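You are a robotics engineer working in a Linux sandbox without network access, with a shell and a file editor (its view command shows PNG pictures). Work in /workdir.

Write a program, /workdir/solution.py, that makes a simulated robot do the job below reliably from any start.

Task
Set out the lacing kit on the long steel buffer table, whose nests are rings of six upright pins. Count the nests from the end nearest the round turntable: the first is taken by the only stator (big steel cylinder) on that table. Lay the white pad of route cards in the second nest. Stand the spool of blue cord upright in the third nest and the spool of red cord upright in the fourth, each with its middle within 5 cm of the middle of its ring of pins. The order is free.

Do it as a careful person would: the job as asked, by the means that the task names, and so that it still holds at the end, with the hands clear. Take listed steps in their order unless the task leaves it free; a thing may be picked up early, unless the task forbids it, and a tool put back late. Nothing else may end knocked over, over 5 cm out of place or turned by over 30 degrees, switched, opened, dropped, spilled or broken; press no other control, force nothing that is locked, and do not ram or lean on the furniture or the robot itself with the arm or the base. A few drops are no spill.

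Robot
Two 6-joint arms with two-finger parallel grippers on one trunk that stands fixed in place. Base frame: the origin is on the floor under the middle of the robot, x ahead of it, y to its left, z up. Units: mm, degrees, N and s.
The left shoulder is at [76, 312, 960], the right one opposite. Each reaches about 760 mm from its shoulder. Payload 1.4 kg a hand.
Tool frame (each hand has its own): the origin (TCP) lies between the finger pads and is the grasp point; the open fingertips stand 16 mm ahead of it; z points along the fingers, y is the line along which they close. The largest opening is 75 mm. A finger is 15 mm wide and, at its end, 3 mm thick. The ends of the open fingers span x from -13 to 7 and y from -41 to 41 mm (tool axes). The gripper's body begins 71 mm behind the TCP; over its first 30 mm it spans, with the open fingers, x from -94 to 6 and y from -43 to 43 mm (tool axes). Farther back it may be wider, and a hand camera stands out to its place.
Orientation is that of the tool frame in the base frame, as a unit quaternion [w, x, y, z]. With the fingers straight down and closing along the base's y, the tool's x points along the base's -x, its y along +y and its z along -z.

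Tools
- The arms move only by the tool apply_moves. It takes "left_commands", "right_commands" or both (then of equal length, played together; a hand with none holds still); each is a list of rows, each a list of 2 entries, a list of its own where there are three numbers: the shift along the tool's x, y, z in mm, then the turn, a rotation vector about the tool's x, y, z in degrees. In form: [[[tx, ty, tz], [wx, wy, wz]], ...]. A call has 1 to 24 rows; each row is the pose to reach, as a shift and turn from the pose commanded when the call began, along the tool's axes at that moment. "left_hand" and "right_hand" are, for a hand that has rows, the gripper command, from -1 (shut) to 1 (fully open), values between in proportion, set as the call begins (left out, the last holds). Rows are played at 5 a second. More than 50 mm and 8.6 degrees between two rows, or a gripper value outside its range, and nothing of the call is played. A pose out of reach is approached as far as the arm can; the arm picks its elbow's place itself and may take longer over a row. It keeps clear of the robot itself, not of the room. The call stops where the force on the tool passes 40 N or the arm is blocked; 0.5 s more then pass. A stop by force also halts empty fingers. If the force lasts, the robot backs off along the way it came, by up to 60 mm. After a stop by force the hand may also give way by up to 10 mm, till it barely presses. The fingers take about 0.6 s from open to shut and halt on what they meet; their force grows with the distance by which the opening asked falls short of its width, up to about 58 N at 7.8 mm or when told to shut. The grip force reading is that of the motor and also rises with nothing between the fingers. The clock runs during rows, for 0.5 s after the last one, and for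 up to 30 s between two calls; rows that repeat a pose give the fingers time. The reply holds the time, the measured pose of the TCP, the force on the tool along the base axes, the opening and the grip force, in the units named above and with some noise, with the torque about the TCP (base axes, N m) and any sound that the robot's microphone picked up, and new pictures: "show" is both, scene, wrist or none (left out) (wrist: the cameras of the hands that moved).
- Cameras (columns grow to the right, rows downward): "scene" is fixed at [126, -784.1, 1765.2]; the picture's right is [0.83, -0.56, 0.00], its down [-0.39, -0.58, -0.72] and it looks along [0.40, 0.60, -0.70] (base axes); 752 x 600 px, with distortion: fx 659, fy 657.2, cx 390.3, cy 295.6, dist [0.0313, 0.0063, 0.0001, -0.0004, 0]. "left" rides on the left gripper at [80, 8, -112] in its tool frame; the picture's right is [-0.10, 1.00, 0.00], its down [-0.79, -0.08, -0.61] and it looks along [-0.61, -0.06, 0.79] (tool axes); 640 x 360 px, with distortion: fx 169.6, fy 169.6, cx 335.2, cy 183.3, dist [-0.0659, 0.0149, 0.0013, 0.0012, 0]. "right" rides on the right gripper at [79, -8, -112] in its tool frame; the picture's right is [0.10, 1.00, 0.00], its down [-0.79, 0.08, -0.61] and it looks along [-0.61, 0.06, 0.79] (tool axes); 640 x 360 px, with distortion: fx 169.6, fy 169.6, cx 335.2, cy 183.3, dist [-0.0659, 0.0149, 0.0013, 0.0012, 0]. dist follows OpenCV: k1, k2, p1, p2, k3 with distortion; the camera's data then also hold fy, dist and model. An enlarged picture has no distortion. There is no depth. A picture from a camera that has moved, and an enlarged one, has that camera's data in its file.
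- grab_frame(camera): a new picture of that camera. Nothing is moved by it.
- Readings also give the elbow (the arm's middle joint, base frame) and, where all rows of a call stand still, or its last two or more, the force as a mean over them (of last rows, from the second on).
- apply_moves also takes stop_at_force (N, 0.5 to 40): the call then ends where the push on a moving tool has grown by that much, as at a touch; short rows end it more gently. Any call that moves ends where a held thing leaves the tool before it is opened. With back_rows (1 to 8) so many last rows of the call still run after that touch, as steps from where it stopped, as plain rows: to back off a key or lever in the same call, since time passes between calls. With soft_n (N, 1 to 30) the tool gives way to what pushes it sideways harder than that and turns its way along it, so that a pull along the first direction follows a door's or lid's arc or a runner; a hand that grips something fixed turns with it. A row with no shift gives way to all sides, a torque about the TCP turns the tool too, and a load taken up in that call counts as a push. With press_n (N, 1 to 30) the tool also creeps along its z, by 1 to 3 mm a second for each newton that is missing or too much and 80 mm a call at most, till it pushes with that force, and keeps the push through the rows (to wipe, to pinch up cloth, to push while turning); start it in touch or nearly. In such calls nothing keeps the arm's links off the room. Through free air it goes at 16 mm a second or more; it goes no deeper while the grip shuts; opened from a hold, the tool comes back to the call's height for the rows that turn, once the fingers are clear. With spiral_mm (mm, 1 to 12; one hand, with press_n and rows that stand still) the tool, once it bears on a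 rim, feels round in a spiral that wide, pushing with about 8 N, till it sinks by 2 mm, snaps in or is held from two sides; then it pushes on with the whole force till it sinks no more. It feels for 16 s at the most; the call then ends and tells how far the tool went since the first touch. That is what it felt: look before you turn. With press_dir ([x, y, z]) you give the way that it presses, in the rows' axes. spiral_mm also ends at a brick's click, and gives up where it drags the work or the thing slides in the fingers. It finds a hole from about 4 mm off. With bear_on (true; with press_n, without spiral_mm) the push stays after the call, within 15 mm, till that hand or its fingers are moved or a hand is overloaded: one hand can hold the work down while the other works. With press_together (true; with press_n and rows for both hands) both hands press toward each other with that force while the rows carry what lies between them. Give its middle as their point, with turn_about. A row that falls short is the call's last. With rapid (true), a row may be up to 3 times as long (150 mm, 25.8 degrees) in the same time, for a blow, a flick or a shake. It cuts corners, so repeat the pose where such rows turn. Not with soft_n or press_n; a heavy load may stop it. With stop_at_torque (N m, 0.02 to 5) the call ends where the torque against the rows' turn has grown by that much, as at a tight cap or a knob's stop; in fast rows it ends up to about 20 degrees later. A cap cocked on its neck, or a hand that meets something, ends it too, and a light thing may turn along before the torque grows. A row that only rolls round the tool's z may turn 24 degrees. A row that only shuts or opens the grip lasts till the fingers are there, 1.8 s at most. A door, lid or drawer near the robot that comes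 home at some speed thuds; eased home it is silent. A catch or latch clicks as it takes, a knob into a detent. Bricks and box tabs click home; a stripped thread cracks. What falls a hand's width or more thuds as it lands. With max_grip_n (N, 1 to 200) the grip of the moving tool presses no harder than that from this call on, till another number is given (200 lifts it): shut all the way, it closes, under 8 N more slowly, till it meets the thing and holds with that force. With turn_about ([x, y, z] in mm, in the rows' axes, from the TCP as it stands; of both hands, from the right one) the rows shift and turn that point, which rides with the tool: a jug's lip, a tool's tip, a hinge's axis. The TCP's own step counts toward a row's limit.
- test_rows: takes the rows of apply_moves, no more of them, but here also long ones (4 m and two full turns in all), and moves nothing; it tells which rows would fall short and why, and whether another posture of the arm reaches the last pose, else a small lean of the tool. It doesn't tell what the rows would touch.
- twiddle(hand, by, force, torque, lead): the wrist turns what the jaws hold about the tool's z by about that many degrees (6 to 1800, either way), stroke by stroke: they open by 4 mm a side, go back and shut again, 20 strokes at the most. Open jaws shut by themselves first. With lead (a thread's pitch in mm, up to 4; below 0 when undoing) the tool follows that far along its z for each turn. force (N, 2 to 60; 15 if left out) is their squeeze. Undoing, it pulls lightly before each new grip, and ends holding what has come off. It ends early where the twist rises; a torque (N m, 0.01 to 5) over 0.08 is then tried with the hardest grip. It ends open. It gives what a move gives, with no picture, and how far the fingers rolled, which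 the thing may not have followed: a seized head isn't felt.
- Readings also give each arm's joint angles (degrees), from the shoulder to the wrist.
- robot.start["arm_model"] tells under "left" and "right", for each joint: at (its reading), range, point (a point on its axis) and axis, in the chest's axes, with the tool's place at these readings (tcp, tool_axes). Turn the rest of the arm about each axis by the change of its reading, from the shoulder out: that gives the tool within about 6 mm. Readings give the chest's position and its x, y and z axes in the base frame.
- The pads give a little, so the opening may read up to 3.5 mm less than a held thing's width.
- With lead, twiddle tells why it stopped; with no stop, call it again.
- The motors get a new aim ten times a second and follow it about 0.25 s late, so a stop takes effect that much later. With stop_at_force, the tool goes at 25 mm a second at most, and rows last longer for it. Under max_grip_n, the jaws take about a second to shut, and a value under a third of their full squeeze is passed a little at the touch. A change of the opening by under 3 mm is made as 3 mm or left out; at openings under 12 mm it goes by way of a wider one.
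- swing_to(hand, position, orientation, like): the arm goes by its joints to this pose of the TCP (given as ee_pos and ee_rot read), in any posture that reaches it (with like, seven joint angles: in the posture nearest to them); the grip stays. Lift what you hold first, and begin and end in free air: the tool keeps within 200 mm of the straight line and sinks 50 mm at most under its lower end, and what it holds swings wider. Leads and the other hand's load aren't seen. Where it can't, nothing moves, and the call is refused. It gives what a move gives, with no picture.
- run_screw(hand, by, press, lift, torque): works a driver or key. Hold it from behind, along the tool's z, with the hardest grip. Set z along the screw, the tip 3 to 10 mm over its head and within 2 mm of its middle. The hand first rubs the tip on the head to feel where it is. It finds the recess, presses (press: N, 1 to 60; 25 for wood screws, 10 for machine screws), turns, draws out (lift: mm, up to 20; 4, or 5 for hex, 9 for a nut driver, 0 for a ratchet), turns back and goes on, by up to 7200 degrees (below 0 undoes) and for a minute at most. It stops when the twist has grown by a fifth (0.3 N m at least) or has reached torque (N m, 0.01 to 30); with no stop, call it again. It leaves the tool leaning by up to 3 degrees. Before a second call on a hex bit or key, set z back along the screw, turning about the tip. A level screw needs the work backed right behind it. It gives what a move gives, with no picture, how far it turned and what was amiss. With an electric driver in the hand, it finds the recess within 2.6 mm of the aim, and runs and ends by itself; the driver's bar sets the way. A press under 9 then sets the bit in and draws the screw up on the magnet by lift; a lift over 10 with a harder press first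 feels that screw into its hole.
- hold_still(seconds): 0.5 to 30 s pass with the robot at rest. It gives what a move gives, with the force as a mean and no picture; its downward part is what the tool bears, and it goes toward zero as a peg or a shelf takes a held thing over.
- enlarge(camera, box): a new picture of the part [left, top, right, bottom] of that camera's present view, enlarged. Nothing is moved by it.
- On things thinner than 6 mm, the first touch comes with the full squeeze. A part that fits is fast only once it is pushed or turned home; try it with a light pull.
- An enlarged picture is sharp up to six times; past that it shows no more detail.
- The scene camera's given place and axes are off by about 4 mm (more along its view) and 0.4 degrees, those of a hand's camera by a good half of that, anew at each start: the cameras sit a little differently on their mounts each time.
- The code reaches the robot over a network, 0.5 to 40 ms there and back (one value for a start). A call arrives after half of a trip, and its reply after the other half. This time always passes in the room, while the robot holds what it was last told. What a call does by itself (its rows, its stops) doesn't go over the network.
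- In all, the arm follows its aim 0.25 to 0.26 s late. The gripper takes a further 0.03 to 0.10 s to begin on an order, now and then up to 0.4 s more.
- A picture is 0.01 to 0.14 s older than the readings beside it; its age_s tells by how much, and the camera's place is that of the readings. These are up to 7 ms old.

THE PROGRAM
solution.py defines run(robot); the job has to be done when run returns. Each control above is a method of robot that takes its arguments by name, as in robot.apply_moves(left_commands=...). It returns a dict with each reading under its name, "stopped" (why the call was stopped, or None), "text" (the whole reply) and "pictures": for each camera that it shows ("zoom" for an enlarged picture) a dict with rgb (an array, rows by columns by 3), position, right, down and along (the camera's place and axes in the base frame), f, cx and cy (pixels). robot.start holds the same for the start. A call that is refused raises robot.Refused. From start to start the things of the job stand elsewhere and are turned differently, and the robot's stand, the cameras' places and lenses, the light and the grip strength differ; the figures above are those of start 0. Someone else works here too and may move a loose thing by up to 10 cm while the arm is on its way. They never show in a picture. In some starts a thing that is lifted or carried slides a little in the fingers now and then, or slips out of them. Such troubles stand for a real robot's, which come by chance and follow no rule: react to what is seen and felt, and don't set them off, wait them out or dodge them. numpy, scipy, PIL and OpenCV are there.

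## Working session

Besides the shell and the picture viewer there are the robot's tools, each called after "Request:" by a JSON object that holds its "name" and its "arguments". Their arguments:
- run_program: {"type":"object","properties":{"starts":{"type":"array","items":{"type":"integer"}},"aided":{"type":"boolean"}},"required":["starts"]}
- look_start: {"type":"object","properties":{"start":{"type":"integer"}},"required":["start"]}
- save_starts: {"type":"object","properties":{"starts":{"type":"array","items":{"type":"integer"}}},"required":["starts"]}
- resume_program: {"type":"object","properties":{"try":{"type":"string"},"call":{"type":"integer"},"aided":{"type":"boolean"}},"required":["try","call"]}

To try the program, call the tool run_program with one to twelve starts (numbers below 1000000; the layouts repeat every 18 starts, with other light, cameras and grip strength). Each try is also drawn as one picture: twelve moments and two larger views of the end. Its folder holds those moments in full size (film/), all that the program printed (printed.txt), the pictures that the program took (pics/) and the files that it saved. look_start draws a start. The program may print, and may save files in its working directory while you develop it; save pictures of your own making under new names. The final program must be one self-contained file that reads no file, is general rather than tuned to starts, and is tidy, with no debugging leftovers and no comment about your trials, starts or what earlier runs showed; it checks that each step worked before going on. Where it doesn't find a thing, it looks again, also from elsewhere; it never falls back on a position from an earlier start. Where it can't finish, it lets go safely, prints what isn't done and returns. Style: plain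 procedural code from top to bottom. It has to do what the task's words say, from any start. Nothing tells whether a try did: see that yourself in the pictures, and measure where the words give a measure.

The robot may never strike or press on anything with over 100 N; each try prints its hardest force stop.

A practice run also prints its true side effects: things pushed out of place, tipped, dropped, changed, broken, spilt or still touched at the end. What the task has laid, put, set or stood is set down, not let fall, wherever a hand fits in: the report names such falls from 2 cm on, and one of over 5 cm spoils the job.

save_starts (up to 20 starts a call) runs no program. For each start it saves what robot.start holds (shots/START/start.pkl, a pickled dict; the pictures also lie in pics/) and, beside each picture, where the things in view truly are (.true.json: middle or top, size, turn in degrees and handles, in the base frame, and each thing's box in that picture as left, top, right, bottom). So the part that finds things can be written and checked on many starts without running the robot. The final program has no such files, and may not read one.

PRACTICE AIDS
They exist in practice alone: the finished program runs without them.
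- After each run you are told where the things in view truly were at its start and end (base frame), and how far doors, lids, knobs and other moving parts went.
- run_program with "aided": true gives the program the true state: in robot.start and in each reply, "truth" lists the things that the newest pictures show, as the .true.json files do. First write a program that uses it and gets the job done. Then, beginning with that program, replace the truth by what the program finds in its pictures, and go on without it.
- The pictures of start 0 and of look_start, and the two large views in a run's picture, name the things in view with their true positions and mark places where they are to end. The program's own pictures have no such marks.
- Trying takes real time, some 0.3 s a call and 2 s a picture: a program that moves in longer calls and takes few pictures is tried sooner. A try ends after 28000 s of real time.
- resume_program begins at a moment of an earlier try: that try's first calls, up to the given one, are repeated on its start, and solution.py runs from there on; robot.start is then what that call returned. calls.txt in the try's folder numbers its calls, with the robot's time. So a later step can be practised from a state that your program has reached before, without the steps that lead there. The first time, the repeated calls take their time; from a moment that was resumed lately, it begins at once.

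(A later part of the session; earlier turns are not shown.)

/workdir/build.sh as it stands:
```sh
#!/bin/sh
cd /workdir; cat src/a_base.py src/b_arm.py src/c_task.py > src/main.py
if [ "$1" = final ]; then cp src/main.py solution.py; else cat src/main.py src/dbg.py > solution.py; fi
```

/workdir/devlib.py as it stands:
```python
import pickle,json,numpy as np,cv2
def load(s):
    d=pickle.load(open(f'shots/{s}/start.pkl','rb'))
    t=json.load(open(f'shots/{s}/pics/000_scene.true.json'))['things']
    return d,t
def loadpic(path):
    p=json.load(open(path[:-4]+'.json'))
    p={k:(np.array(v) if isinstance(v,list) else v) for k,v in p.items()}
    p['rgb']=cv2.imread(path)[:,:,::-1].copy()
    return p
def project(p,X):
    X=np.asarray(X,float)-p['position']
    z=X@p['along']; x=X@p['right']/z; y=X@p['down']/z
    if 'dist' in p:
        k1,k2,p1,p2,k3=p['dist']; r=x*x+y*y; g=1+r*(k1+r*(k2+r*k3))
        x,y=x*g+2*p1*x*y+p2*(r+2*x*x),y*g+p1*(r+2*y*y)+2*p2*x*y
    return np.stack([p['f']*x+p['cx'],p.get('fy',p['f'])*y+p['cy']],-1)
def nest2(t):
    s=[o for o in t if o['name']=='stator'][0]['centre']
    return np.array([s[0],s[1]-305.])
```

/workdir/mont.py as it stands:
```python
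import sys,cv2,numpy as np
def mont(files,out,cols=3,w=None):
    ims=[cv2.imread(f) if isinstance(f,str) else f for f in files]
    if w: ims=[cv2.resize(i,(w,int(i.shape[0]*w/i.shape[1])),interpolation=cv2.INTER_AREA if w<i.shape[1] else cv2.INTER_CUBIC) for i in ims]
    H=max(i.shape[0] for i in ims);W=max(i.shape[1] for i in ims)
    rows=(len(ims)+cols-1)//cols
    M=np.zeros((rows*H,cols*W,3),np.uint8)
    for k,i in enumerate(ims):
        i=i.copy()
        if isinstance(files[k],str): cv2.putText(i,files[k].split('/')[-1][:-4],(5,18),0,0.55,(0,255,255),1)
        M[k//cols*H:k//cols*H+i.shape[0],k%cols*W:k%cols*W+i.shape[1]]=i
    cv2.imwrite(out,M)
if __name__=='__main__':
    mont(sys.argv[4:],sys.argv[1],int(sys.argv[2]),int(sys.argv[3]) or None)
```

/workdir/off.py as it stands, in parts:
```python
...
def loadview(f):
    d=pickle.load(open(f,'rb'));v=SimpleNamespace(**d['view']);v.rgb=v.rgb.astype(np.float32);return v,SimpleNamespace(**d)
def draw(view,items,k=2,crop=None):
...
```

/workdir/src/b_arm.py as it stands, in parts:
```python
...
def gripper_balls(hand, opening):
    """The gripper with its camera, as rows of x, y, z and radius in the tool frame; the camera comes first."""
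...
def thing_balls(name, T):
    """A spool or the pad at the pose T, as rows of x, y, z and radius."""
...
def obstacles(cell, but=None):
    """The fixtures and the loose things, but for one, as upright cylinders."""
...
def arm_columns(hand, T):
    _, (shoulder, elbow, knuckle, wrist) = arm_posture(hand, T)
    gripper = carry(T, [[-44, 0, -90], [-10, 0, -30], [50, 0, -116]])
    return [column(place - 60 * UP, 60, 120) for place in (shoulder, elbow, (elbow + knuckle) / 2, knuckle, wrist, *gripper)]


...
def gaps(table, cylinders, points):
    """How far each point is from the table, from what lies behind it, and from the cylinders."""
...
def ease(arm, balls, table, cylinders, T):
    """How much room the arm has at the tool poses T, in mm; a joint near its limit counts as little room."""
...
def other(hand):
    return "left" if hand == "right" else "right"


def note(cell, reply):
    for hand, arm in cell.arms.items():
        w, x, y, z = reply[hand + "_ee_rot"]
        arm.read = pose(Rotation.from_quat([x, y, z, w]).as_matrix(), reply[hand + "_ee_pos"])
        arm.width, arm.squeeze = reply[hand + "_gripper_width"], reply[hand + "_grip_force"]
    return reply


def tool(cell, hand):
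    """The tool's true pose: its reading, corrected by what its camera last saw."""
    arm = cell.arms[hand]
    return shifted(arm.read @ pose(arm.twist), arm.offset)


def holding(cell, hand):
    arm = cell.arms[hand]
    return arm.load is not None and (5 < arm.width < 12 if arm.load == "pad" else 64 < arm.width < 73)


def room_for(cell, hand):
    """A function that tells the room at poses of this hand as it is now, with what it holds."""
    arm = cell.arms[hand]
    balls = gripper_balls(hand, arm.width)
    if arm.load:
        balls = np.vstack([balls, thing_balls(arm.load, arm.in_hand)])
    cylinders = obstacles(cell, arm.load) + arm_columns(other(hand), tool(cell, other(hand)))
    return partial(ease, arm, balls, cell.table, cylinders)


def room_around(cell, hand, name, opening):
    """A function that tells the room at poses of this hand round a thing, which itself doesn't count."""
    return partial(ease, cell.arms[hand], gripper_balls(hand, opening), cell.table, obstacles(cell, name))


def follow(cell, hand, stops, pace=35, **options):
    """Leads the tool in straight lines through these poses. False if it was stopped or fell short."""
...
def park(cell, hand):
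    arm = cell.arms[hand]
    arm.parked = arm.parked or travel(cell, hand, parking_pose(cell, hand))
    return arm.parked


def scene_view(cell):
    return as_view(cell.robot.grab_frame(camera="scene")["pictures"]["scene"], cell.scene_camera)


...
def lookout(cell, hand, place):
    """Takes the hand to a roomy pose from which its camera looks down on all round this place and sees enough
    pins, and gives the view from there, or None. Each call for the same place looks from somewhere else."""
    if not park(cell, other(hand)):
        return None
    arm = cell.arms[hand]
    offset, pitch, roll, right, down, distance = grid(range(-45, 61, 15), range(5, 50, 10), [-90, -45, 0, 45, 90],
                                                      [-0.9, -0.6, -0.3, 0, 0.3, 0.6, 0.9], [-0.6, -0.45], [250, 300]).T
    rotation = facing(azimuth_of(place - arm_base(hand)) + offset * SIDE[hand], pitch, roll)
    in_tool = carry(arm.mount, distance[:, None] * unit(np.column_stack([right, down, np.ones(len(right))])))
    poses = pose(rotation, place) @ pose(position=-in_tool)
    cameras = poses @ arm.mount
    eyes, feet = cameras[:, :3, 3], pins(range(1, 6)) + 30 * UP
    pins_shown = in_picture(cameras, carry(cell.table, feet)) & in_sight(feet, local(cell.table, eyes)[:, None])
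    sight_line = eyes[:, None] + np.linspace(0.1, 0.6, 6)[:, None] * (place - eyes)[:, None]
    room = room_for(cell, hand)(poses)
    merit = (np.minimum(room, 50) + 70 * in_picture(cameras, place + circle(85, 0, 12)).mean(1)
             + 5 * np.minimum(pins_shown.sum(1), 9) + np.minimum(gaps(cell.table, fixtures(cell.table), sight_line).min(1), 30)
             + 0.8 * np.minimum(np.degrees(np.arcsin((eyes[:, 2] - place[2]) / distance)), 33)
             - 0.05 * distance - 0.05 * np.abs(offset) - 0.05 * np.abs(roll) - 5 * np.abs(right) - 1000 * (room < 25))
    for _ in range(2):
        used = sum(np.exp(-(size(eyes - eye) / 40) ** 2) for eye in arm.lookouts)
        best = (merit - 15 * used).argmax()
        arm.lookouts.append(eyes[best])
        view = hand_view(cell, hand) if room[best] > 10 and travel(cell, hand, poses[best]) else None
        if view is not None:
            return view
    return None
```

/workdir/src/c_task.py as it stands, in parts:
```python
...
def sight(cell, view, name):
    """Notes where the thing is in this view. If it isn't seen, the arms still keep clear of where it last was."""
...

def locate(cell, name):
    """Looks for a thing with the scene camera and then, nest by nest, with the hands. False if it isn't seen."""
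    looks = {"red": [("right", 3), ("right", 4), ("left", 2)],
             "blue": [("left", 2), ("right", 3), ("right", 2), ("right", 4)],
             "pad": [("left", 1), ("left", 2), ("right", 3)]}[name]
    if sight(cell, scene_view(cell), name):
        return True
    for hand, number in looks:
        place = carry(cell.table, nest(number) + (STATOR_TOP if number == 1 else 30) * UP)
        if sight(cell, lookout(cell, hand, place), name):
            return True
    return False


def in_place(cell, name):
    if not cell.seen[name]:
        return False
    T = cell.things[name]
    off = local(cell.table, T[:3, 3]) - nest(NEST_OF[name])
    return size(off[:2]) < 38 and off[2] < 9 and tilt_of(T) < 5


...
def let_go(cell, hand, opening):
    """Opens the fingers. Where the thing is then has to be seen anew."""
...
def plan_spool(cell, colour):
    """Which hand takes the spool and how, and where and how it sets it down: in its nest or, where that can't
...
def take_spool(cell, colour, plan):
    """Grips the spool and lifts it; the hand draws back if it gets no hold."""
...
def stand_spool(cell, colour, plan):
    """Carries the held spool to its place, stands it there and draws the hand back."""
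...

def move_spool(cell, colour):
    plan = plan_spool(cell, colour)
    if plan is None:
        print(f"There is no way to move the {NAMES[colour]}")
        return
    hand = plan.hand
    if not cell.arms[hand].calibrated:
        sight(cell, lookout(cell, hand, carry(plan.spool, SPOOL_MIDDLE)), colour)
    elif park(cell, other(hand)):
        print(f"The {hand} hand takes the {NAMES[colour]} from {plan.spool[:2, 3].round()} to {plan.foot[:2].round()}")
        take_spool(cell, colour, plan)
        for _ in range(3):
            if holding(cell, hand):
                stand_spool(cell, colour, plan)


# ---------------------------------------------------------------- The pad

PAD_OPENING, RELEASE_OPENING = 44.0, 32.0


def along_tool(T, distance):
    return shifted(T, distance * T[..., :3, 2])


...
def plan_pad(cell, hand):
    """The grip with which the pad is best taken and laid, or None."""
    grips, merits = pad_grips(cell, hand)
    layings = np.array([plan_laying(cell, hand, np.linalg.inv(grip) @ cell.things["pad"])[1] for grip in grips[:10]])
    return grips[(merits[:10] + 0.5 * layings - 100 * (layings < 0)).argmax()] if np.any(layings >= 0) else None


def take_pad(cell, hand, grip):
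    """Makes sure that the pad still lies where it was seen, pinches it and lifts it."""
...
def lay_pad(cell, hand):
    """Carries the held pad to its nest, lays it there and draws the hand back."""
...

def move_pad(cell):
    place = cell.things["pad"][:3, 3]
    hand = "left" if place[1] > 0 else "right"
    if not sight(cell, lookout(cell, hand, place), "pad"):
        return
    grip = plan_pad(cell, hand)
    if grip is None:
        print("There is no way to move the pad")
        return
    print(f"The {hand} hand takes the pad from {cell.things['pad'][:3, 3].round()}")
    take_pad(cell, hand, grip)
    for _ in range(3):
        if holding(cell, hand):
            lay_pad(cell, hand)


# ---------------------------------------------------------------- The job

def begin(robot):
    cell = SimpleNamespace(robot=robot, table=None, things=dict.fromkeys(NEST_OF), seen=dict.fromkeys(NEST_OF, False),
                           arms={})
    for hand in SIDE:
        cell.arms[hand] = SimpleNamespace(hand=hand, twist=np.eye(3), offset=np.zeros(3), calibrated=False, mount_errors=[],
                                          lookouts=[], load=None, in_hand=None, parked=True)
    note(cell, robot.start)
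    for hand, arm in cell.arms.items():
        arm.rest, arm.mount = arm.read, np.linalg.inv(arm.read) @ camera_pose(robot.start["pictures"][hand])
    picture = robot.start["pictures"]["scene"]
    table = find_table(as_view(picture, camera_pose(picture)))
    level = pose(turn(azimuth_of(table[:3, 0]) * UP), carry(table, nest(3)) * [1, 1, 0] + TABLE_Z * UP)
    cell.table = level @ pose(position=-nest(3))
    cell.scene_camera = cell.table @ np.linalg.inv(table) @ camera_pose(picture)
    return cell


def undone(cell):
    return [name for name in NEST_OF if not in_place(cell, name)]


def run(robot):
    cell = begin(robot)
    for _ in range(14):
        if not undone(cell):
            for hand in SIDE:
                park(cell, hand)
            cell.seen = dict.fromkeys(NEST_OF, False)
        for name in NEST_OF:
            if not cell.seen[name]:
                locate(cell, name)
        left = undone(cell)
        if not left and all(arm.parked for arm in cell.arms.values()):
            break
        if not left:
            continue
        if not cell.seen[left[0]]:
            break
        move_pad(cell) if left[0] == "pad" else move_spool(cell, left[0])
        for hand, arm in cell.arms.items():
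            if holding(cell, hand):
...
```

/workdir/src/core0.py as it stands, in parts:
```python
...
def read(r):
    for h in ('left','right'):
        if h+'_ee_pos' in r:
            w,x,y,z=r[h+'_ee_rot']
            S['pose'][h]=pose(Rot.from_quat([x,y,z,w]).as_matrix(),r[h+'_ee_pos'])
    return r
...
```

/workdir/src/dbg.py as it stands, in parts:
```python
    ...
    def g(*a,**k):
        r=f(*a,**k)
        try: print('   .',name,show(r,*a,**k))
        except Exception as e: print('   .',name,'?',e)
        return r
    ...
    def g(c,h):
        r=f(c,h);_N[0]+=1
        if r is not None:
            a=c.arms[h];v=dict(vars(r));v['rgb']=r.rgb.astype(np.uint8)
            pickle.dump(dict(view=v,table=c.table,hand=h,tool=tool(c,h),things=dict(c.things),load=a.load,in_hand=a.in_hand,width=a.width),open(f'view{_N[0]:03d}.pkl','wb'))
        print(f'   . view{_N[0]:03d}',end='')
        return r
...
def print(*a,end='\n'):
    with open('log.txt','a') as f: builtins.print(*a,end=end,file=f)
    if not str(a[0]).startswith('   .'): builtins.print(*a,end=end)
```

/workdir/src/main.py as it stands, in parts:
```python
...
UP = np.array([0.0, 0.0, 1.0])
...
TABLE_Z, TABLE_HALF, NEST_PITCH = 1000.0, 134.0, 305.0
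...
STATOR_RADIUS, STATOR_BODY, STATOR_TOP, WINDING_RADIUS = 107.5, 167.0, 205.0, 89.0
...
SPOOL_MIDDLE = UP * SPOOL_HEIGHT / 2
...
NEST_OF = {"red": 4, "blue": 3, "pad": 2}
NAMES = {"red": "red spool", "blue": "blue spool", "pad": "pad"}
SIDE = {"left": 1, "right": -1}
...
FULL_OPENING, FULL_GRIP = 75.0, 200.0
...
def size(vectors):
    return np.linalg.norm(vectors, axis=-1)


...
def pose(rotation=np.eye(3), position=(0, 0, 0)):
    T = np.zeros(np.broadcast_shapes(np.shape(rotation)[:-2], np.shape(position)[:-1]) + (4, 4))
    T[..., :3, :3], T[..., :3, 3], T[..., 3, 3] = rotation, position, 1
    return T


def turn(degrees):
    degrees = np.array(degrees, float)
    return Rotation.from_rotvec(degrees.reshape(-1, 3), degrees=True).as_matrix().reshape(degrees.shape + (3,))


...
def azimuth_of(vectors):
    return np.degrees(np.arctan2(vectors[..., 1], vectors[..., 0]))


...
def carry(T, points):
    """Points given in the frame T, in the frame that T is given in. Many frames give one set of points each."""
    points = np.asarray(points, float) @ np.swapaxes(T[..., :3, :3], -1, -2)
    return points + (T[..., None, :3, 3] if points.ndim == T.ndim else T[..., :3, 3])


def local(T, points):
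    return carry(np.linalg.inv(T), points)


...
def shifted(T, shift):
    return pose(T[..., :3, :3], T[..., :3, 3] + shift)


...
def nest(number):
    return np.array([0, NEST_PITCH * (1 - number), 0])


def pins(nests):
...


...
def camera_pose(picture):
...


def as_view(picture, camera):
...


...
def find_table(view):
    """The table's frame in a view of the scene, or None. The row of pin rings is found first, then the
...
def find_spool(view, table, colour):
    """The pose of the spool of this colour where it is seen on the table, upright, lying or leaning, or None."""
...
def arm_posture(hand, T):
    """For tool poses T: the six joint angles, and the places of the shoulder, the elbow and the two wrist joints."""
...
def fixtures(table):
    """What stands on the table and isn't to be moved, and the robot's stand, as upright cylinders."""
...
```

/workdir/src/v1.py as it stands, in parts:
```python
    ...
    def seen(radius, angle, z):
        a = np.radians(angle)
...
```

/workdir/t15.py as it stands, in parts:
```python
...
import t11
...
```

```bash
cd /workdir; python - <<'E'
s=open('src/c_task.py').read()
a=s.index('def locate(');b=s.index('def in_place(')
s=s[:a]+'''def survey(cell):
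    """Takes both hands out of the way and looks at all the things with the scene camera."""
    for hand in SIDE:
        park(cell, hand)
    view = scene_view(cell)
    for name in NEST_OF:
        sight(cell, view, name)


def search(cell, name):
    """Looks for a thing with the hands' cameras, nest by nest. False if it isn't seen."""
    looks = {"red": [("right", 3), ("right", 4), ("left", 2)],
             "blue": [("left", 2), ("right", 3), ("right", 2), ("right", 4)],
             "pad": [("left", 1), ("left", 2), ("right", 3)]}[name]
    for hand, number in looks:
        place = carry(cell.table, nest(number) + (STATOR_TOP if number == 1 else 30) * UP)
        if sight(cell, lookout(cell, hand, place), name):
            return True
    print(f"The {NAMES[name]} is nowhere to be seen")
    return False


'''+s[b:]
a=s.index('def move_spool(');b=s.index('# ---------------------------------------------------------------- The pad')
s=s[:a]+'''def move_spool(cell, colour):
    """Takes the spool to its nest, or a step nearer to it. False if there is no way to do that."""
    for _ in range(4):
        plan = plan_spool(cell, colour)
        if plan is None:
            print(f"There is no way to move the {NAMES[colour]}")
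            return False
        hand = plan.hand
        if not cell.arms[hand].calibrated:
            sight(cell, lookout(cell, hand, carry(plan.spool, SPOOL_MIDDLE)), colour)
        elif park(cell, other(hand)):
            print(f"The {hand} hand takes the {NAMES[colour]} from {plan.spool[:2, 3].round()} to {plan.foot[:2].round()}")
            take_spool(cell, colour, plan)
        for _ in range(3):
            if holding(cell, hand):
                stand_spool(cell, colour, plan)
        if cell.arms[hand].load or not cell.seen[colour] or in_place(cell, colour):
            break
    return True


'''+s[b:]
a=s.index('def move_pad(');b=s.index('# ---------------------------------------------------------------- The job')
s=s[:a]+'''def move_pad(cell):
    """Takes the pad to its nest. False if there is no way to do that."""
    hand, middle = "left", carry(cell.table, nest(NEST_OF["pad"]))
    if gaps(shifted(cell.table, -100 * UP), obstacles(cell, "pad"), middle[None] + 10 * UP)[0] < 95:
        print("The pad's nest isn't free")
        return False
    if not cell.arms[hand].calibrated:
        lookout(cell, hand, middle + 30 * UP)
    grip = plan_pad(cell, hand)
    if grip is None:
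        print("There is no way to move the pad")
        return False
    print(f"The {hand} hand takes the pad from {cell.things['pad'][:3, 3].round()}")
    take_pad(cell, hand, grip)
    for _ in range(3):
        if holding(cell, hand):
            lay_pad(cell, hand)
    return True


'''+s[b:]
a=s.index('def begin(')
s=s[:a]+'''def begin(robot):
    """What is known of the robot and the table at the start, or None if the table isn't found."""
    picture = robot.start["pictures"]["scene"]
    for _ in range(4):
        table = find_table(as_view(picture, camera_pose(picture)))
        if table is not None:
            break
        picture = robot.grab_frame(camera="scene")["pictures"]["scene"]
    else:
        return None
    level = pose(turn(azimuth_of(table[:3, 0]) * UP), carry(table, nest(3)) * [1, 1, 0] + TABLE_Z * UP)
    cell = SimpleNamespace(robot=robot, table=level @ pose(position=-nest(3)), arms={},
                           things=dict.fromkeys(NEST_OF), seen=dict.fromkeys(NEST_OF, False))
    cell.scene_camera = cell.table @ np.linalg.inv(table) @ camera_pose(picture)
    for hand in SIDE:
        cell.arms[hand] = SimpleNamespace(hand=hand, twist=np.eye(3), offset=np.zeros(3), calibrated=False,
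                                          mount_errors=[], lookouts=[], load=None, in_hand=None, parked=True)
    note(cell, robot.start)
    for hand, arm in cell.arms.items():
        arm.rest, arm.mount = arm.read, np.linalg.inv(arm.read) @ camera_pose(robot.start["pictures"][hand])
    return cell


def empty_hands(cell):
    """Opens a hand that has lost its load; what a hand still holds is first lowered till it rests on something."""
    for hand, arm in cell.arms.items():
        if holding(cell, hand):
            print(f"The {hand} hand puts the {NAMES[arm.load]} down where it is")
            T = tool(cell, hand)
            balls = thing_balls(arm.load, T @ arm.in_hand)
            follow(cell, hand, [shifted(T, (TABLE_Z - 3 - min(balls[:, 2] - balls[:, 3])) * UP)], 8, stop_at_force=15)
            let_go(cell, hand, FULL_OPENING)
            follow(cell, hand, [shifted(along_tool(tool(cell, hand), -50), 20 * UP)], 15)
        elif arm.load:
            print(f"The {NAMES[arm.load]} has slipped out of the {hand} hand")
            let_go(cell, hand, FULL_OPENING)


def set_out(cell):
    """Moves the first thing that isn't in its place, again and again, till all are or it has been tried enough."""
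    tries_left = dict.fromkeys(NEST_OF, 9)
    while True:
        survey(cell)
        name = next((name for name in NEST_OF if tries_left[name] > 0
                     and not ((cell.seen[name] or search(cell, name)) and in_place(cell, name))), None)
        if name is None:
            return
        went_on = cell.seen[name] and (move_pad(cell) if name == "pad" else move_spool(cell, name))
        tries_left[name] -= 1 if went_on else 4
        empty_hands(cell)


def run(robot):
    cell = begin(robot)
    if cell is None:
        print("Not done: the buffer table wasn't found, and nothing has been moved")
        return
    for _ in range(3):
        try:
            empty_hands(cell)
            set_out(cell)
            for hand in SIDE:
                park(cell, hand)
            break
        except robot.Refused as refusal:
            print(f"A call was refused: {refusal}")
    for name, number in NEST_OF.items():
        print(f"The {NAMES[name]} is in nest {number}" if in_place(cell, name)
              else f"Not done: the {NAMES[name]} isn't in nest {number}")
'''
open('src/c_task.py','w').write(s)

s=open('src/b_arm.py').read()
s=s.replace('''    balls = gripper_balls(hand, arm.width)
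    if arm.load:
        balls = np.vstack([balls, thing_balls(arm.load, arm.in_hand)])
    cylinders = obstacles(cell, arm.load) + arm_columns(other(hand), tool(cell, other(hand)))
    return partial(ease, arm, balls, cell.table, cylinders)
''','''    balls = gripper_balls(hand, arm.width)
    cylinders = obstacles(cell, arm.load) + arm_columns(other(hand), tool(cell, other(hand)))
    if not arm.load:
        return partial(ease, arm, balls, cell.table, cylinders)

    def room_with_load(T):
        within_edge = (np.linalg.inv(cell.table) @ T @ arm.in_hand)[..., 0, 3] + TABLE_HALF
        room = ease(arm, np.vstack([balls, thing_balls(arm.load, arm.in_hand)]), cell.table, cylinders, T)
        return np.minimum(room, 0.4 * within_edge)
    return room_with_load
''').replace('''as it is now, with what it holds."""''','''as it is now. What it holds is to stay over the table."""''')
s=s.replace("+ 5 * np.minimum(pins_shown.sum(1), 9)","+ 4 * np.minimum(pins_shown.sum(1), 8)").replace("+ 0.8 * np.minimum(np.degrees(np.arcsin((eyes[:, 2] - place[2]) / distance)), 33)","+ 1.5 * np.minimum(np.degrees(np.arcsin((eyes[:, 2] - place[2]) / distance)), 28)")
open('src/b_arm.py','w').write(s)
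E
./build.sh; export OMP_NUM_THREADS=1; python t15.py | grep -v ' 1030\.\]'
```

```text
0 left [ 530.  350. 1210.] [ 402.9  279.2 1329.5] [-30.  -5.  64.  54.  49.  72.] room 90 pad vis 1.00 table 200 elev 31 0.2s
0 left [ 532.  415. 1205.] [ 423.4  295.  1318.9] [-26.  -0.  62.  53.  52.  70.] room 68 pad vis 0.89 table 277 elev 30 0.2s
9 left [ 480.  350. 1210.] [ 353.8  277.6 1329.5] [-37. -11.  67.  62.  56.  67.] room 78 pad vis 1.00 table 200 elev 31 0.2s
9 left [ 482.  415. 1205.] [ 376.7  292.1 1318.9] [-32.  -6.  65.  61.  59.  63.] room 66 pad vis 0.89 table 277 elev 30 0.2s
13 left [ 630.  350. 1210.] [ 501.7  281.6 1329.5] [-21.  13.  45.  51.  39.  77.] room 64 pad vis 1.00 table 200 elev 31 0.1s
13 left [ 632.  415. 1205.] [ 518.6  299.5 1318.9] [-18.  19.  40.  52.  43.  76.] room 49 pad vis 0.90 table 277 elev 30 0.1s
15 left [ 480.  300. 1210.] [ 346.2  243.  1329.5] [-45. -11.  67.  63.  57.  66.] room 76 pad vis 1.00 table 198 elev 31 0.2s
15 left [ 482.  365. 1205.] [ 378.7  273.4 1364.8] [ -7.  -4.  40.  70.  15. -49.] room 45 pad vis 0.65 table 17 elev 26 0.2s
16 left [ 530.  450. 1210.] [ 419.8  355.  1329.5] [-16.  -2.  62.  52.  46.  74.] room 85 pad vis 1.00 table 257 elev 31 0.2s
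16 left [ 532.  515. 1205.] [ 447.8  376.8 1318.9] [-12.   5.  57.  51.  49.  72.] room 58 pad vis 0.85 table 247 elev 30 0.2s
```

Request:
{"name": "run_program", "arguments": {"starts": [20,23,26,29,32,35]}}

```text
start 20: the program ran to its end; ended at 200 s after 109 calls; force stops 0; side effects: none; picture: runs/024_start20/film.png
truly, at the start (base frame, mm): lacing cord spool middle [534.0, -169.0, 1039.0], turned 105.0 degrees; buffer table fourth nest top [532.0, -500.0, 1000.0], turned 90.0 degrees; lacing cord spool middle [568.0, 101.0, 1039.0], turned -127.0 degrees; buffer table third nest top [532.0, -195.0, 1000.0], turned 90.0 degrees; pad of route cards middle [530.0, 350.0, 1210.0], turned 90.0 degrees; buffer table second nest top [532.0, 110.0, 1000.0], turned 90.0 degrees; stator middle [532.0, 415.0, 1152.0], turned 78.0 degrees; lacing cord spool middle [532.0, -709.0, 1039.0], turned 90.0 degrees
truly, at the end (base frame, mm): lacing cord spool middle [532.0, -499.0, 1039.0], turned 78.0 degrees; buffer table fourth nest top [532.0, -500.0, 1000.0], turned 90.0 degrees; lacing cord spool middle [534.0, -190.0, 1039.0], turned 144.0 degrees; buffer table third nest top [532.0, -195.0, 1000.0], turned 90.0 degrees; pad of route cards middle [528.0, 106.0, 1005.0], turned 31.0 degrees; buffer table second nest top [532.0, 110.0, 1000.0], turned 90.0 degrees; stator middle [532.0, 415.0, 1152.0], turned 78.0 degrees; lacing cord spool middle [532.0, -709.0, 1039.0], turned 90.0 degrees; short-lead varnished stator middle [58.0, 867.0, 948.0], turned -84.0 degrees
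The right hand takes the red spool from [ 534. -180.] to [ 531. -512.]
The red spool isn't where it was
The right hand takes the red spool from [ 586. -220.] to [ 531. -512.]
The left hand takes the blue spool from [567.  89.] to [488.  93.]
The left arm stopped: stopped in row 8 (left hand): the held thing left the tool; the commanded pose is now the measured one
The blue spool has slipped out of the left hand
The left hand takes the blue spool from [585.  94.] to [488.  93.]
The right hand takes the blue spool from [493.  91.] to [ 529. -207.]
The right arm stopped: it fell short
The right camera can't make out the table
The left hand takes the pad from [ 527.  342. 1210.]
The red spool is in nest 4
The blue spool is in nest 3
The pad is in nest 2

start 23: the program ran to its end; ended at 141 s after 83 calls; force stops 0; side effects: none; picture: runs/024_start23/film.png
truly, at the start (base frame, mm): lacing cord spool middle [482.0, -224.0, 1039.0], turned -110.0 degrees; buffer table fourth nest top [532.0, -500.0, 1000.0], turned 90.0 degrees; lacing cord spool middle [480.0, 93.0, 1039.0], turned -116.0 degrees; buffer table third nest top [532.0, -195.0, 1000.0], turned 90.0 degrees; pad of route cards middle [530.0, 350.0, 1210.0], turned 90.0 degrees; buffer table second nest top [532.0, 110.0, 1000.0], turned 90.0 degrees; stator middle [532.0, 415.0, 1152.0], turned 78.0 degrees; lacing cord spool middle [532.0, -714.0, 1039.0], turned 90.0 degrees
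truly, at the end (base frame, mm): lacing cord spool middle [527.0, -498.0, 1039.0], turned -152.0 degrees; buffer table fourth nest top [532.0, -500.0, 1000.0], turned 90.0 degrees; lacing cord spool middle [534.0, -194.0, 1039.0], turned -162.0 degrees; buffer table third nest top [532.0, -195.0, 1000.0], turned 90.0 degrees; pad of route cards middle [532.0, 92.0, 1005.0], turned 35.0 degrees; buffer table second nest top [532.0, 110.0, 1000.0], turned 90.0 degrees; stator middle [532.0, 415.0, 1152.0], turned 78.0 degrees; lacing cord spool middle [532.0, -714.0, 1039.0], turned 90.0 degrees
The right hand takes the red spool from [ 482. -215.] to [ 529. -492.]
The right hand takes the blue spool from [479. 102.] to [ 530. -187.]
The right arm stopped: it fell short
The left hand takes the pad from [ 530.  359. 1210.]
The left arm stopped: it fell short
The red spool is in nest 4
The blue spool is in nest 3
The pad is in nest 2

start 26: the program ran to its end; ended at 179 s after 99 calls; force stops 0; side effects: none; picture: runs/024_start26/film.png
truly, at the start (base frame, mm): lacing cord spool middle [458.0, -220.0, 1039.0], turned -23.0 degrees; buffer table fourth nest top [532.0, -500.0, 1000.0], turned 90.0 degrees; lacing cord spool middle [563.0, 92.0, 1039.0], turned 127.0 degrees; buffer table third nest top [532.0, -195.0, 1000.0], turned 90.0 degrees; pad of route cards middle [530.0, 350.0, 1210.0], turned 90.0 degrees; stator middle [532.0, 415.0, 1152.0], turned 78.0 degrees
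truly, at the end (base frame, mm): lacing cord spool middle [531.0, -501.0, 1039.0], turned -74.0 degrees; buffer table fourth nest top [532.0, -500.0, 1000.0], turned 90.0 degrees; lacing cord spool middle [532.0, -189.0, 1039.0], turned 41.0 degrees; buffer table third nest top [532.0, -195.0, 1000.0], turned 90.0 degrees; pad of route cards middle [535.0, 90.0, 1005.0], turned 32.0 degrees; buffer table second nest top [532.0, 110.0, 1000.0], turned 90.0 degrees; stator middle [532.0, 415.0, 1152.0], turned 78.0 degrees; short-lead varnished stator middle [58.0, 867.0, 948.0], turned -84.0 degrees
The right hand takes the red spool from [ 455. -219.] to [ 526. -500.]
The left hand takes the blue spool from [559.  92.] to [507.  89.]
The right hand takes the blue spool from [505.  83.] to [ 526. -195.]
The right arm stopped: it fell short
The right camera can't make out the table
The left hand takes the pad from [ 526.  351. 1210.]
The red spool is in nest 4
The blue spool is in nest 3
The pad is in nest 2

start 29: the program ran to its end; ended at 173 s after 94 calls; force stops 0; side effects: none; picture: runs/024_start29/film.png
truly, at the start (base frame, mm): lacing cord spool middle [502.0, -248.0, 1039.0], turned -117.0 degrees; buffer table fourth nest top [482.0, -500.0, 1000.0], turned 90.0 degrees; lacing cord spool middle [542.0, 108.0, 1039.0], turned 87.0 degrees; pad of route cards middle [480.0, 350.0, 1210.0], turned 90.0 degrees; buffer table second nest top [482.0, 110.0, 1000.0], turned 90.0 degrees; stator middle [482.0, 415.0, 1152.0], turned 78.0 degrees; lacing cord spool middle [426.0, -805.0, 1039.0], turned 90.0 degrees
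truly, at the end (base frame, mm): lacing cord spool middle [484.0, -500.0, 1039.0], turned -138.0 degrees; buffer table fourth nest top [482.0, -500.0, 1000.0], turned 90.0 degrees; lacing cord spool middle [481.0, -196.0, 1039.0], turned 30.0 degrees; buffer table third nest top [482.0, -195.0, 1000.0], turned 90.0 degrees; pad of route cards middle [486.0, 94.0, 1005.0], turned 35.0 degrees; buffer table second nest top [482.0, 110.0, 1000.0], turned 90.0 degrees; stator middle [482.0, 415.0, 1152.0], turned 78.0 degrees; lacing cord spool middle [426.0, -805.0, 1039.0], turned 90.0 degrees
The right hand takes the red spool from [ 501. -252.] to [ 480. -504.]
The left hand takes the blue spool from [541. 103.] to [438.  91.]
The right hand takes the blue spool from [443.  90.] to [ 479. -199.]
The left hand takes the pad from [ 474.  348. 1210.]
The red spool is in nest 4
The blue spool is in nest 3
The pad is in nest 2

start 32: the program ran to its end; ended at 222 s after 126 calls; force stops 1, the hardest at 40 N; side effects: none; picture: runs/024_start32/film.png
truly, at the start (base frame, mm): lacing cord spool middle [526.0, -194.0, 1039.0], turned -4.0 degrees; buffer table fourth nest top [532.0, -500.0, 1000.0], turned 90.0 degrees; lacing cord spool middle [630.0, 89.0, 1039.0], turned -169.0 degrees; pad of route cards middle [530.0, 350.0, 1210.0], turned 90.0 degrees; buffer table second nest top [532.0, 110.0, 1000.0], turned 90.0 degrees; stator middle [532.0, 415.0, 1152.0], turned 78.0 degrees
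truly, at the end (base frame, mm): lacing cord spool middle [533.0, -500.0, 1039.0], turned -46.0 degrees; buffer table fourth nest top [532.0, -500.0, 1000.0], turned 90.0 degrees; lacing cord spool middle [532.0, -196.0, 1039.0], turned 146.0 degrees; buffer table third nest top [532.0, -195.0, 1000.0], turned 90.0 degrees; pad of route cards middle [537.0, 102.0, 1005.0], turned 42.0 degrees; buffer table second nest top [532.0, 110.0, 1000.0], turned 90.0 degrees; stator middle [532.0, 415.0, 1152.0], turned 78.0 degrees; lacing cord spool middle [532.0, -748.0, 1039.0], turned 90.0 degrees
The right hand takes the red spool from [ 526. -185.] to [ 528. -492.]
The red spool isn't where it was
The right hand takes the red spool from [ 459. -173.] to [ 528. -492.]
The left hand takes the blue spool from [629.  96.] to [489. 129.]
The left arm stopped: stopped in row 2 (left hand): the force on the tool passed its limit at 40 N (the readings are from after the stop); the commanded pose is now the measured one
The left hand takes the blue spool from [632.  92.] to [489. 129.]
The left arm stopped: it fell short
The right hand takes the blue spool from [492. 129.] to [ 528. -187.]
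The right arm stopped: it fell short
The left hand takes the pad from [ 528.  358. 1210.]
The red spool is in nest 4
The blue spool is in nest 3
The pad is in nest 2

start 35: the program ran to its end; ended at 191 s after 98 calls; force stops 0; side effects: none; picture: runs/024_start35/film.png
truly, at the start (base frame, mm): lacing cord spool middle [564.0, -130.0, 1039.0], turned -143.0 degrees; buffer table fourth nest top [532.0, -500.0, 1000.0], turned 90.0 degrees; lacing cord spool middle [559.0, 55.0, 1039.0], turned 105.0 degrees; buffer table third nest top [532.0, -195.0, 1000.0], turned 90.0 degrees; pad of route cards middle [530.0, 350.0, 1210.0], turned 90.0 degrees; buffer table second nest top [532.0, 110.0, 1000.0], turned 90.0 degrees; stator middle [532.0, 415.0, 1152.0], turned 78.0 degrees; short-lead varnished stator middle [58.0, 867.0, 948.0], turned -84.0 degrees
truly, at the end (base frame, mm): lacing cord spool middle [530.0, -499.0, 1039.0], turned 154.0 degrees; buffer table fourth nest top [532.0, -500.0, 1000.0], turned 90.0 degrees; lacing cord spool middle [532.0, -193.0, 1039.0], turned 56.0 degrees; buffer table third nest top [532.0, -195.0, 1000.0], turned 90.0 degrees; pad of route cards middle [539.0, 96.0, 1005.0], turned 42.0 degrees; buffer table second nest top [532.0, 110.0, 1000.0], turned 90.0 degrees; stator middle [532.0, 415.0, 1152.0], turned 78.0 degrees
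The right hand takes the red spool from [ 571. -130.] to [ 536. -501.]
The left hand takes the blue spool from [566.  53.] to [497. 109.]
The right hand takes the blue spool from [500. 108.] to [ 537. -196.]
The right arm stopped: it fell short
The right camera can't make out the table
The left hand takes the pad from [ 536.  347. 1210.]
The red spool is in nest 4
The blue spool is in nest 3
The pad is in nest 2
```

```bash
cd /workdir; sed -n '/move_spool at call 3[0-9]/,/move_pad/p' runs/024_start32/log.txt | cut -c1-190 | head -70; ls runs/024_start32/pics | grep left.png | tr '\n' ' '
```

```text
   . move_spool at call 30
   . plan_spool left merit -5.3 take p 25 d 28 toolpitch 25 az -48 -> [489.2 128.7] p 25 d 28 toolpitch 25 az -22
   . plan_route ends 2 66 least 8
   . view009   . hand_view left True tool [ 518.    62.5 1160.9] off [-9.7  1.6  8.6] tw [ 1.5 -2.7 -0.1] w 75.0
   . find blue [629.   96.1 997.4] tilt 0 yaw 0 rel [ 99.9 -21.3  -2.6]
   . plan_spool left merit -5.9 take p 25 d 28 toolpitch 25 az -48 -> [489.2 128.7] p 25 d 28 toolpitch 25 az -22
The left hand takes the blue spool from [629.  96.] to [489. 129.]
   . plan_route ends 64 10 least 10
   . view010   . hand_view left True tool [ 589.9  140.7 1134.5] off [-11.3   4.9  10.3] tw [ 0.5 -2.7  1.5] w 75.0
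   . find blue [628.6  95.4 997.5] tilt 0 yaw -0 rel [ 99.5 -22.   -2.5]
   . view011   . hand_view left True tool [ 600.9  130.9 1085.2] off [-10.2   7.1  10.8] tw [ 0.4 -2.6  1.5] w 75.0
   . find blue [628.8  94.1 997.6] tilt 0 yaw 0 rel [ 99.7 -23.3  -2.4]
   . view012   . hand_view left True tool [ 606.6  119.3 1075.9] off [-12.   10.3  10.6] tw [ 0.2 -2.5  1.1] w 74.1
   . find blue [632.   91.9 998.2] tilt 0 yaw 0 rel [102.9 -25.5  -1.8]
The left arm stopped: stopped in row 2 (left hand): the force on the tool passed its limit at 40 N (the readings are from after the stop); the commanded pose is now the measured one
   . plan_spool left merit -9.2 take p 25 d 20 toolpitch 25 az -27 -> [489.2 128.7] p 25 d 28 toolpitch 25 az -22
The left hand takes the blue spool from [632.  92.] to [489. 129.]
   . plan_route ends 14 38 least 16
   . view013   . hand_view left True tool [ 576.2  111.2 1152.3] off [-11.4   2.7  10.9] tw [ 1.6 -2.9  0.6] w 75.0
   . find blue [ 629.1   96.2 1000.8] tilt 0 yaw -0 rel [100.  -21.2   0.8]
   . view014   . hand_view left True tool [ 586.8  118.2 1096.9] off [-10.7   2.2  11.6] tw [ 1.3 -2.9  0.7] w 75.0
   . find blue [632.6  93.  998.4] tilt 0 yaw -0 rel [103.5 -24.4  -1.6]
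   . view015   . hand_view left True tool [ 615.4  107.  1077. ] off [-9.2  5.5 11.1] tw [ 1.3 -2.7  0.6] w 75.0
   . find blue [638.9  92.4 999.2] tilt 0 yaw 0 rel [109.8 -25.   -0.8]
   . take_hold True w 68.1 f 20.1 at [ 639.6   91.7 1068.1] inhand [62.1  0.3 28.6]
The left arm stopped: it fell short
   . stand_spool at call 66
   . plan_route ends 6 44 least 8
   . view016   . hand_view left True tool [ 488.1  122.1 1148.2] off [-13.8   1.8  12.5] tw [ 1.6 -2.7  0.6] w 68.0
   . check_spool True flange [ 1.7  0.  -3.9] [ 484.1  123.4 1071.5] tilt 0 yaw 6
   . view017   . hand_view left True tool [ 493.   126.4 1100.6] off [-13.    1.8  12.3] tw [ 1.4 -2.6  0.5] w 68.0
   . check_spool True flange [ 0.7  1.  -6.4] [ 498.9  124.8 1026.5] tilt 9 yaw 2
   . lower_onto_table True [0.3 0.1 0.1]
   . view018   . hand_view left True tool [ 439.7  149.8 1150.4] off [-11.    2.2  14.2] tw [ 1.4 -2.5  0.3] w 75.0
   . find blue [491.7 128.6 998.8] tilt 0 yaw 0 rel [-37.5  10.9  -1.2]
   . plan_spool right merit 20.5 take p 35 d 28 toolpitch 35 az 31 -> [ 528.3 -187.4] p 35 d 28 toolpitch 35 az -28
   . plan_route ends 68 118 least 68
The right hand takes the blue spool from [492. 129.] to [ 528. -187.]
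   . plan_route ends 119 56 least 56
   . view019   . hand_view right True tool [ 449.2   79.9 1141.6] off [  1.3   1.4 -18.8] tw [ 3.9  3.2 -2.1] w 75.0
   . find blue [491.6 131.5 997.4] tilt 0 yaw 0 rel [-37.5  13.8  -2.6]
   . view020   . hand_view right True tool [ 453.7  108.2 1088. ] off [  2.1   1.  -18.7] tw [ 4.   3.1 -2.4] w 75.0
   . find blue [491.4 131.2 998.2] tilt 0 yaw 0 rel [-37.7  13.5  -1.8]
   . view021   . hand_view right True tool [ 474.4  125.8 1071.4] off [  0.1   3.5 -18.8] tw [ 3.9  3.4 -2.4] w 75.0
   . find blue [496.4 136.2 998.7] tilt 0 yaw -0 rel [-32.8  18.4  -1.3]
   . take_hold True w 67.0 f 18.6 at [ 500.1  139.  1058.7] inhand [52.7 -1.2 32.1]
The right arm stopped: it fell short
   . stand_spool at call 90
   . plan_route ends -22 57 least 6
   . view022   . hand_view right True tool [ 528.  -180.9 1142.3] off [ -4.    9.1 -10.7] tw [ 3.6  0.6 -4.1] w 66.8
   . check_spool True flange [ -9.2   0.4 -16.5] [ 529.9 -187.  1083.3] tilt 13 yaw -61
   . view023   . hand_view right True tool [ 534.7 -193.2 1067.8] off [-4.9  8.7 -9.8] tw [ 4.2  0.1 -3.7] w 66.8
   . check_spool True flange [ -9.4   0.4 -16. ] [ 526.  -190.7 1008.9] tilt 3 yaw -68
   . lower_onto_table True [ 2.  -1.1 -1. ]
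   . view024   . hand_view right True tool [ 484.5 -168.4 1143.4] off [-4.3  4.9 -8.5] tw [ 4.3 -0.9 -3.8] w 75.0
   . find blue [ 530.2 -188.9  997.5] tilt 0 yaw -0 rel [ 1.9 -1.5 -2.5]
   . plan_route ends 58 118 least 55
   . find red [ 527.3 -492.5  999.9] tilt 0 yaw 0 rel [-0.2 -0.1 -0.1]
   . find blue [ 527.2 -188.8  999.9] tilt 0 yaw 0 rel [-1.1 -1.5 -0.1]
   . find pad [ 528.5  357.6 1209.7] tilt 1 yaw 91 rel [ -1.3 -65.  209.7]
   . move_pad at call 100
000_left.png 040_left.png 044_left.png 048_left.png 056_left.png 063_left.png 066_left.png 073_left.png 084_left.png 086_left.png 091_left.png 125_left.png 129_left.png 135_left.png 137_left.png 144_left.png 148_left.png 151_left.png 
```

```bash
cd /workdir; P=runs/024_start32/pics; python mont.py pics/a.png 2 900 $P/048_left.png $P/056_left.png $P/066_left.png $P/073_left.png; sed -n 33,66p runs/024_start32/calls.txt | tr '\n' ';'
```

```text
33 62.2 s apply_moves;34 65.0 s apply_moves;35 65.7 s apply_moves;36 67.8 s apply_moves;37 68.5 s apply_moves;38 69.2 s apply_moves;39 70.0 s apply_moves;40 71.9 s apply_moves;41 72.7 s apply_moves;42 73.4 s apply_moves;43 74.1 s apply_moves;44 74.9 s apply_moves;45 75.6 s apply_moves;46 76.3 s apply_moves;47 78.1 s apply_moves;48 80.0 s apply_moves;49 82.1 s apply_moves;50 84.5 s apply_moves;51 85.2 s apply_moves;52 87.2 s apply_moves;53 88.0 s apply_moves;54 88.7 s apply_moves;55 90.6 s apply_moves;56 91.3 s apply_moves;57 92.1 s apply_moves;58 92.8 s apply_moves;59 93.6 s apply_moves;60 94.3 s apply_moves;61 95.8 s apply_moves;62 96.5 s apply_moves;63 97.3 s apply_moves;64 98.2 s apply_moves;65 99.3 s apply_moves;66 101.6 s apply_moves;
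```

View /workdir/pics/a.png

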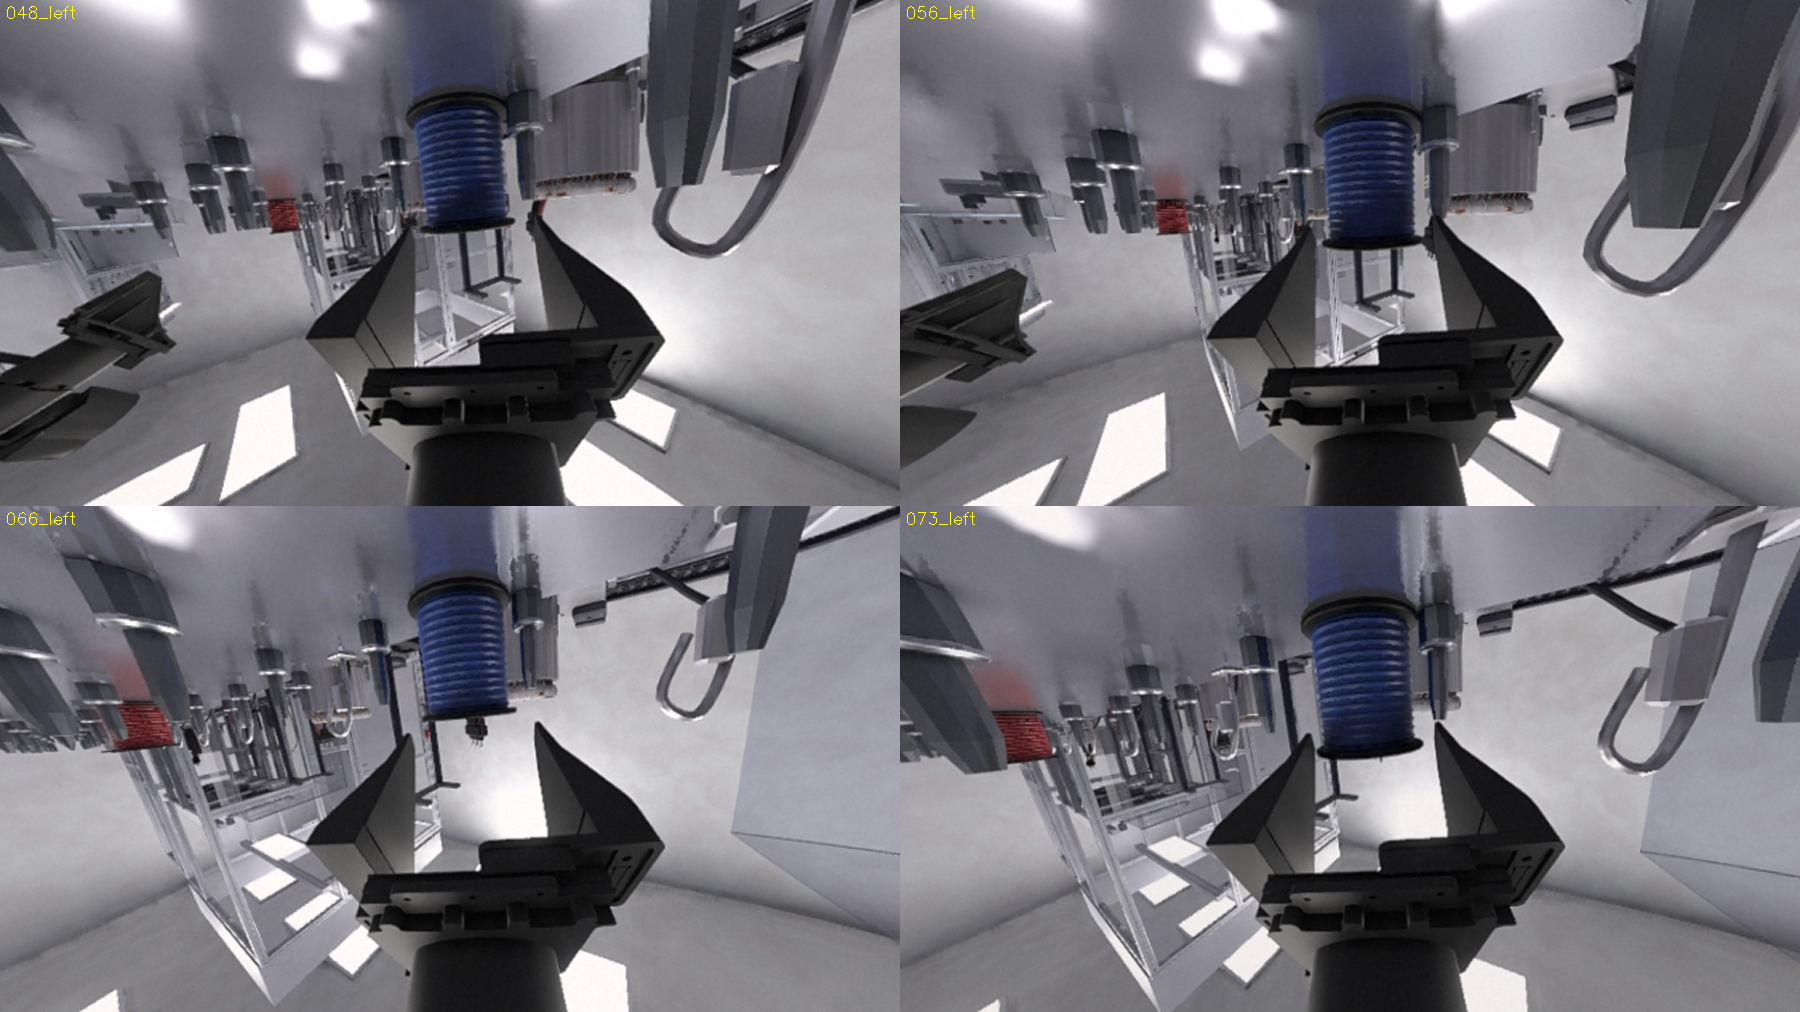

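```bash
cd /workdir; cat > t19.py <<'E'
exec(open('off.py').read())
ims=[]
for n in (11,12,14,15):
    v,d=loadview(f'runs/024_start32/view{n:03d}.pkl')
    B=gripper_balls('left',75);C=carry(d.tool,B[:,:3]);g=gaps(d.table,fixtures(d.table),C)-B[:,3]
    o=np.argsort(g)[:4];print(n,[(B[i].round().tolist(),round(float(g[i]),1)) for i in o],arm_posture('left',d.tool)[0])
    P=carry(d.table,pins([2]));e=local(d.tool,P+60*UP);print('  pin tops in tool',e[np.argsort(size(P-v.eye))[:2]])
    T=find_spool(v,d.table,'blue');T0=pose(position=[629,96,997.5])
    ims.append(draw(v,[(T,spool_outline,(0,0,255)),(T0,spool_outline,(0,255,0)),(d.table,table_outline,(0,255,255))],k=3,crop=(carry(T0,39*UP),300,200)))
mont(ims,'pics/a.png',2,900)
E
OMP_NUM_THREADS=1 python t19.py
```

```text
11 [([3.0, 40.0, 13.0, 3.0], 15.7), ([83.0, 8.0, -116.0, 22.0], 17.5), ([-6.0, 40.0, 13.0, 3.0], 21.8), ([1.0, 42.0, 2.0, 5.0], 23.9)] [ -9.1  28.1  66.3  26.3 -34.2  18.9]
  pin tops in tool [[  87.9  -36.3 -129.3]
 [  58.7   47.8  -65.4]]
12 [([3.0, 40.0, 13.0, 3.0], 2.4), ([1.0, 42.0, 2.0, 5.0], 8.2), ([-6.0, 40.0, 13.0, 3.0], 9.5), ([83.0, 8.0, -116.0, 22.0], 14.5)] [-10.5  31.9  61.1  29.7 -32.   15.9]
  pin tops in tool [[  92.   -26.6 -141.2]
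 [  55.5   55.2  -78.3]]
14 [([83.0, 8.0, -116.0, 22.0], 4.9), ([3.0, 40.0, 13.0, 3.0], 36.1), ([-6.0, 40.0, 13.0, 3.0], 40.1), ([45.0, 4.0, -130.0, 14.0], 44.1)] [-16.8  19.4  78.1  17.2  -8.8   4.6]
  pin tops in tool [[  95.9   38.5 -121.5]
 [  98.5  -76.  -129.9]]
15 [([3.0, 40.0, 13.0, 3.0], 5.5), ([1.0, 42.0, 2.0, 5.0], 10.6), ([-6.0, 40.0, 13.0, 3.0], 12.8), ([83.0, 8.0, -116.0, 22.0], 20.1)] [-16.9  27.1  71.1  17.4  -9.2   4. ]
  pin tops in tool [[  92.1   35.6 -156.6]
 [  51.3   89.5  -70.4]]
```

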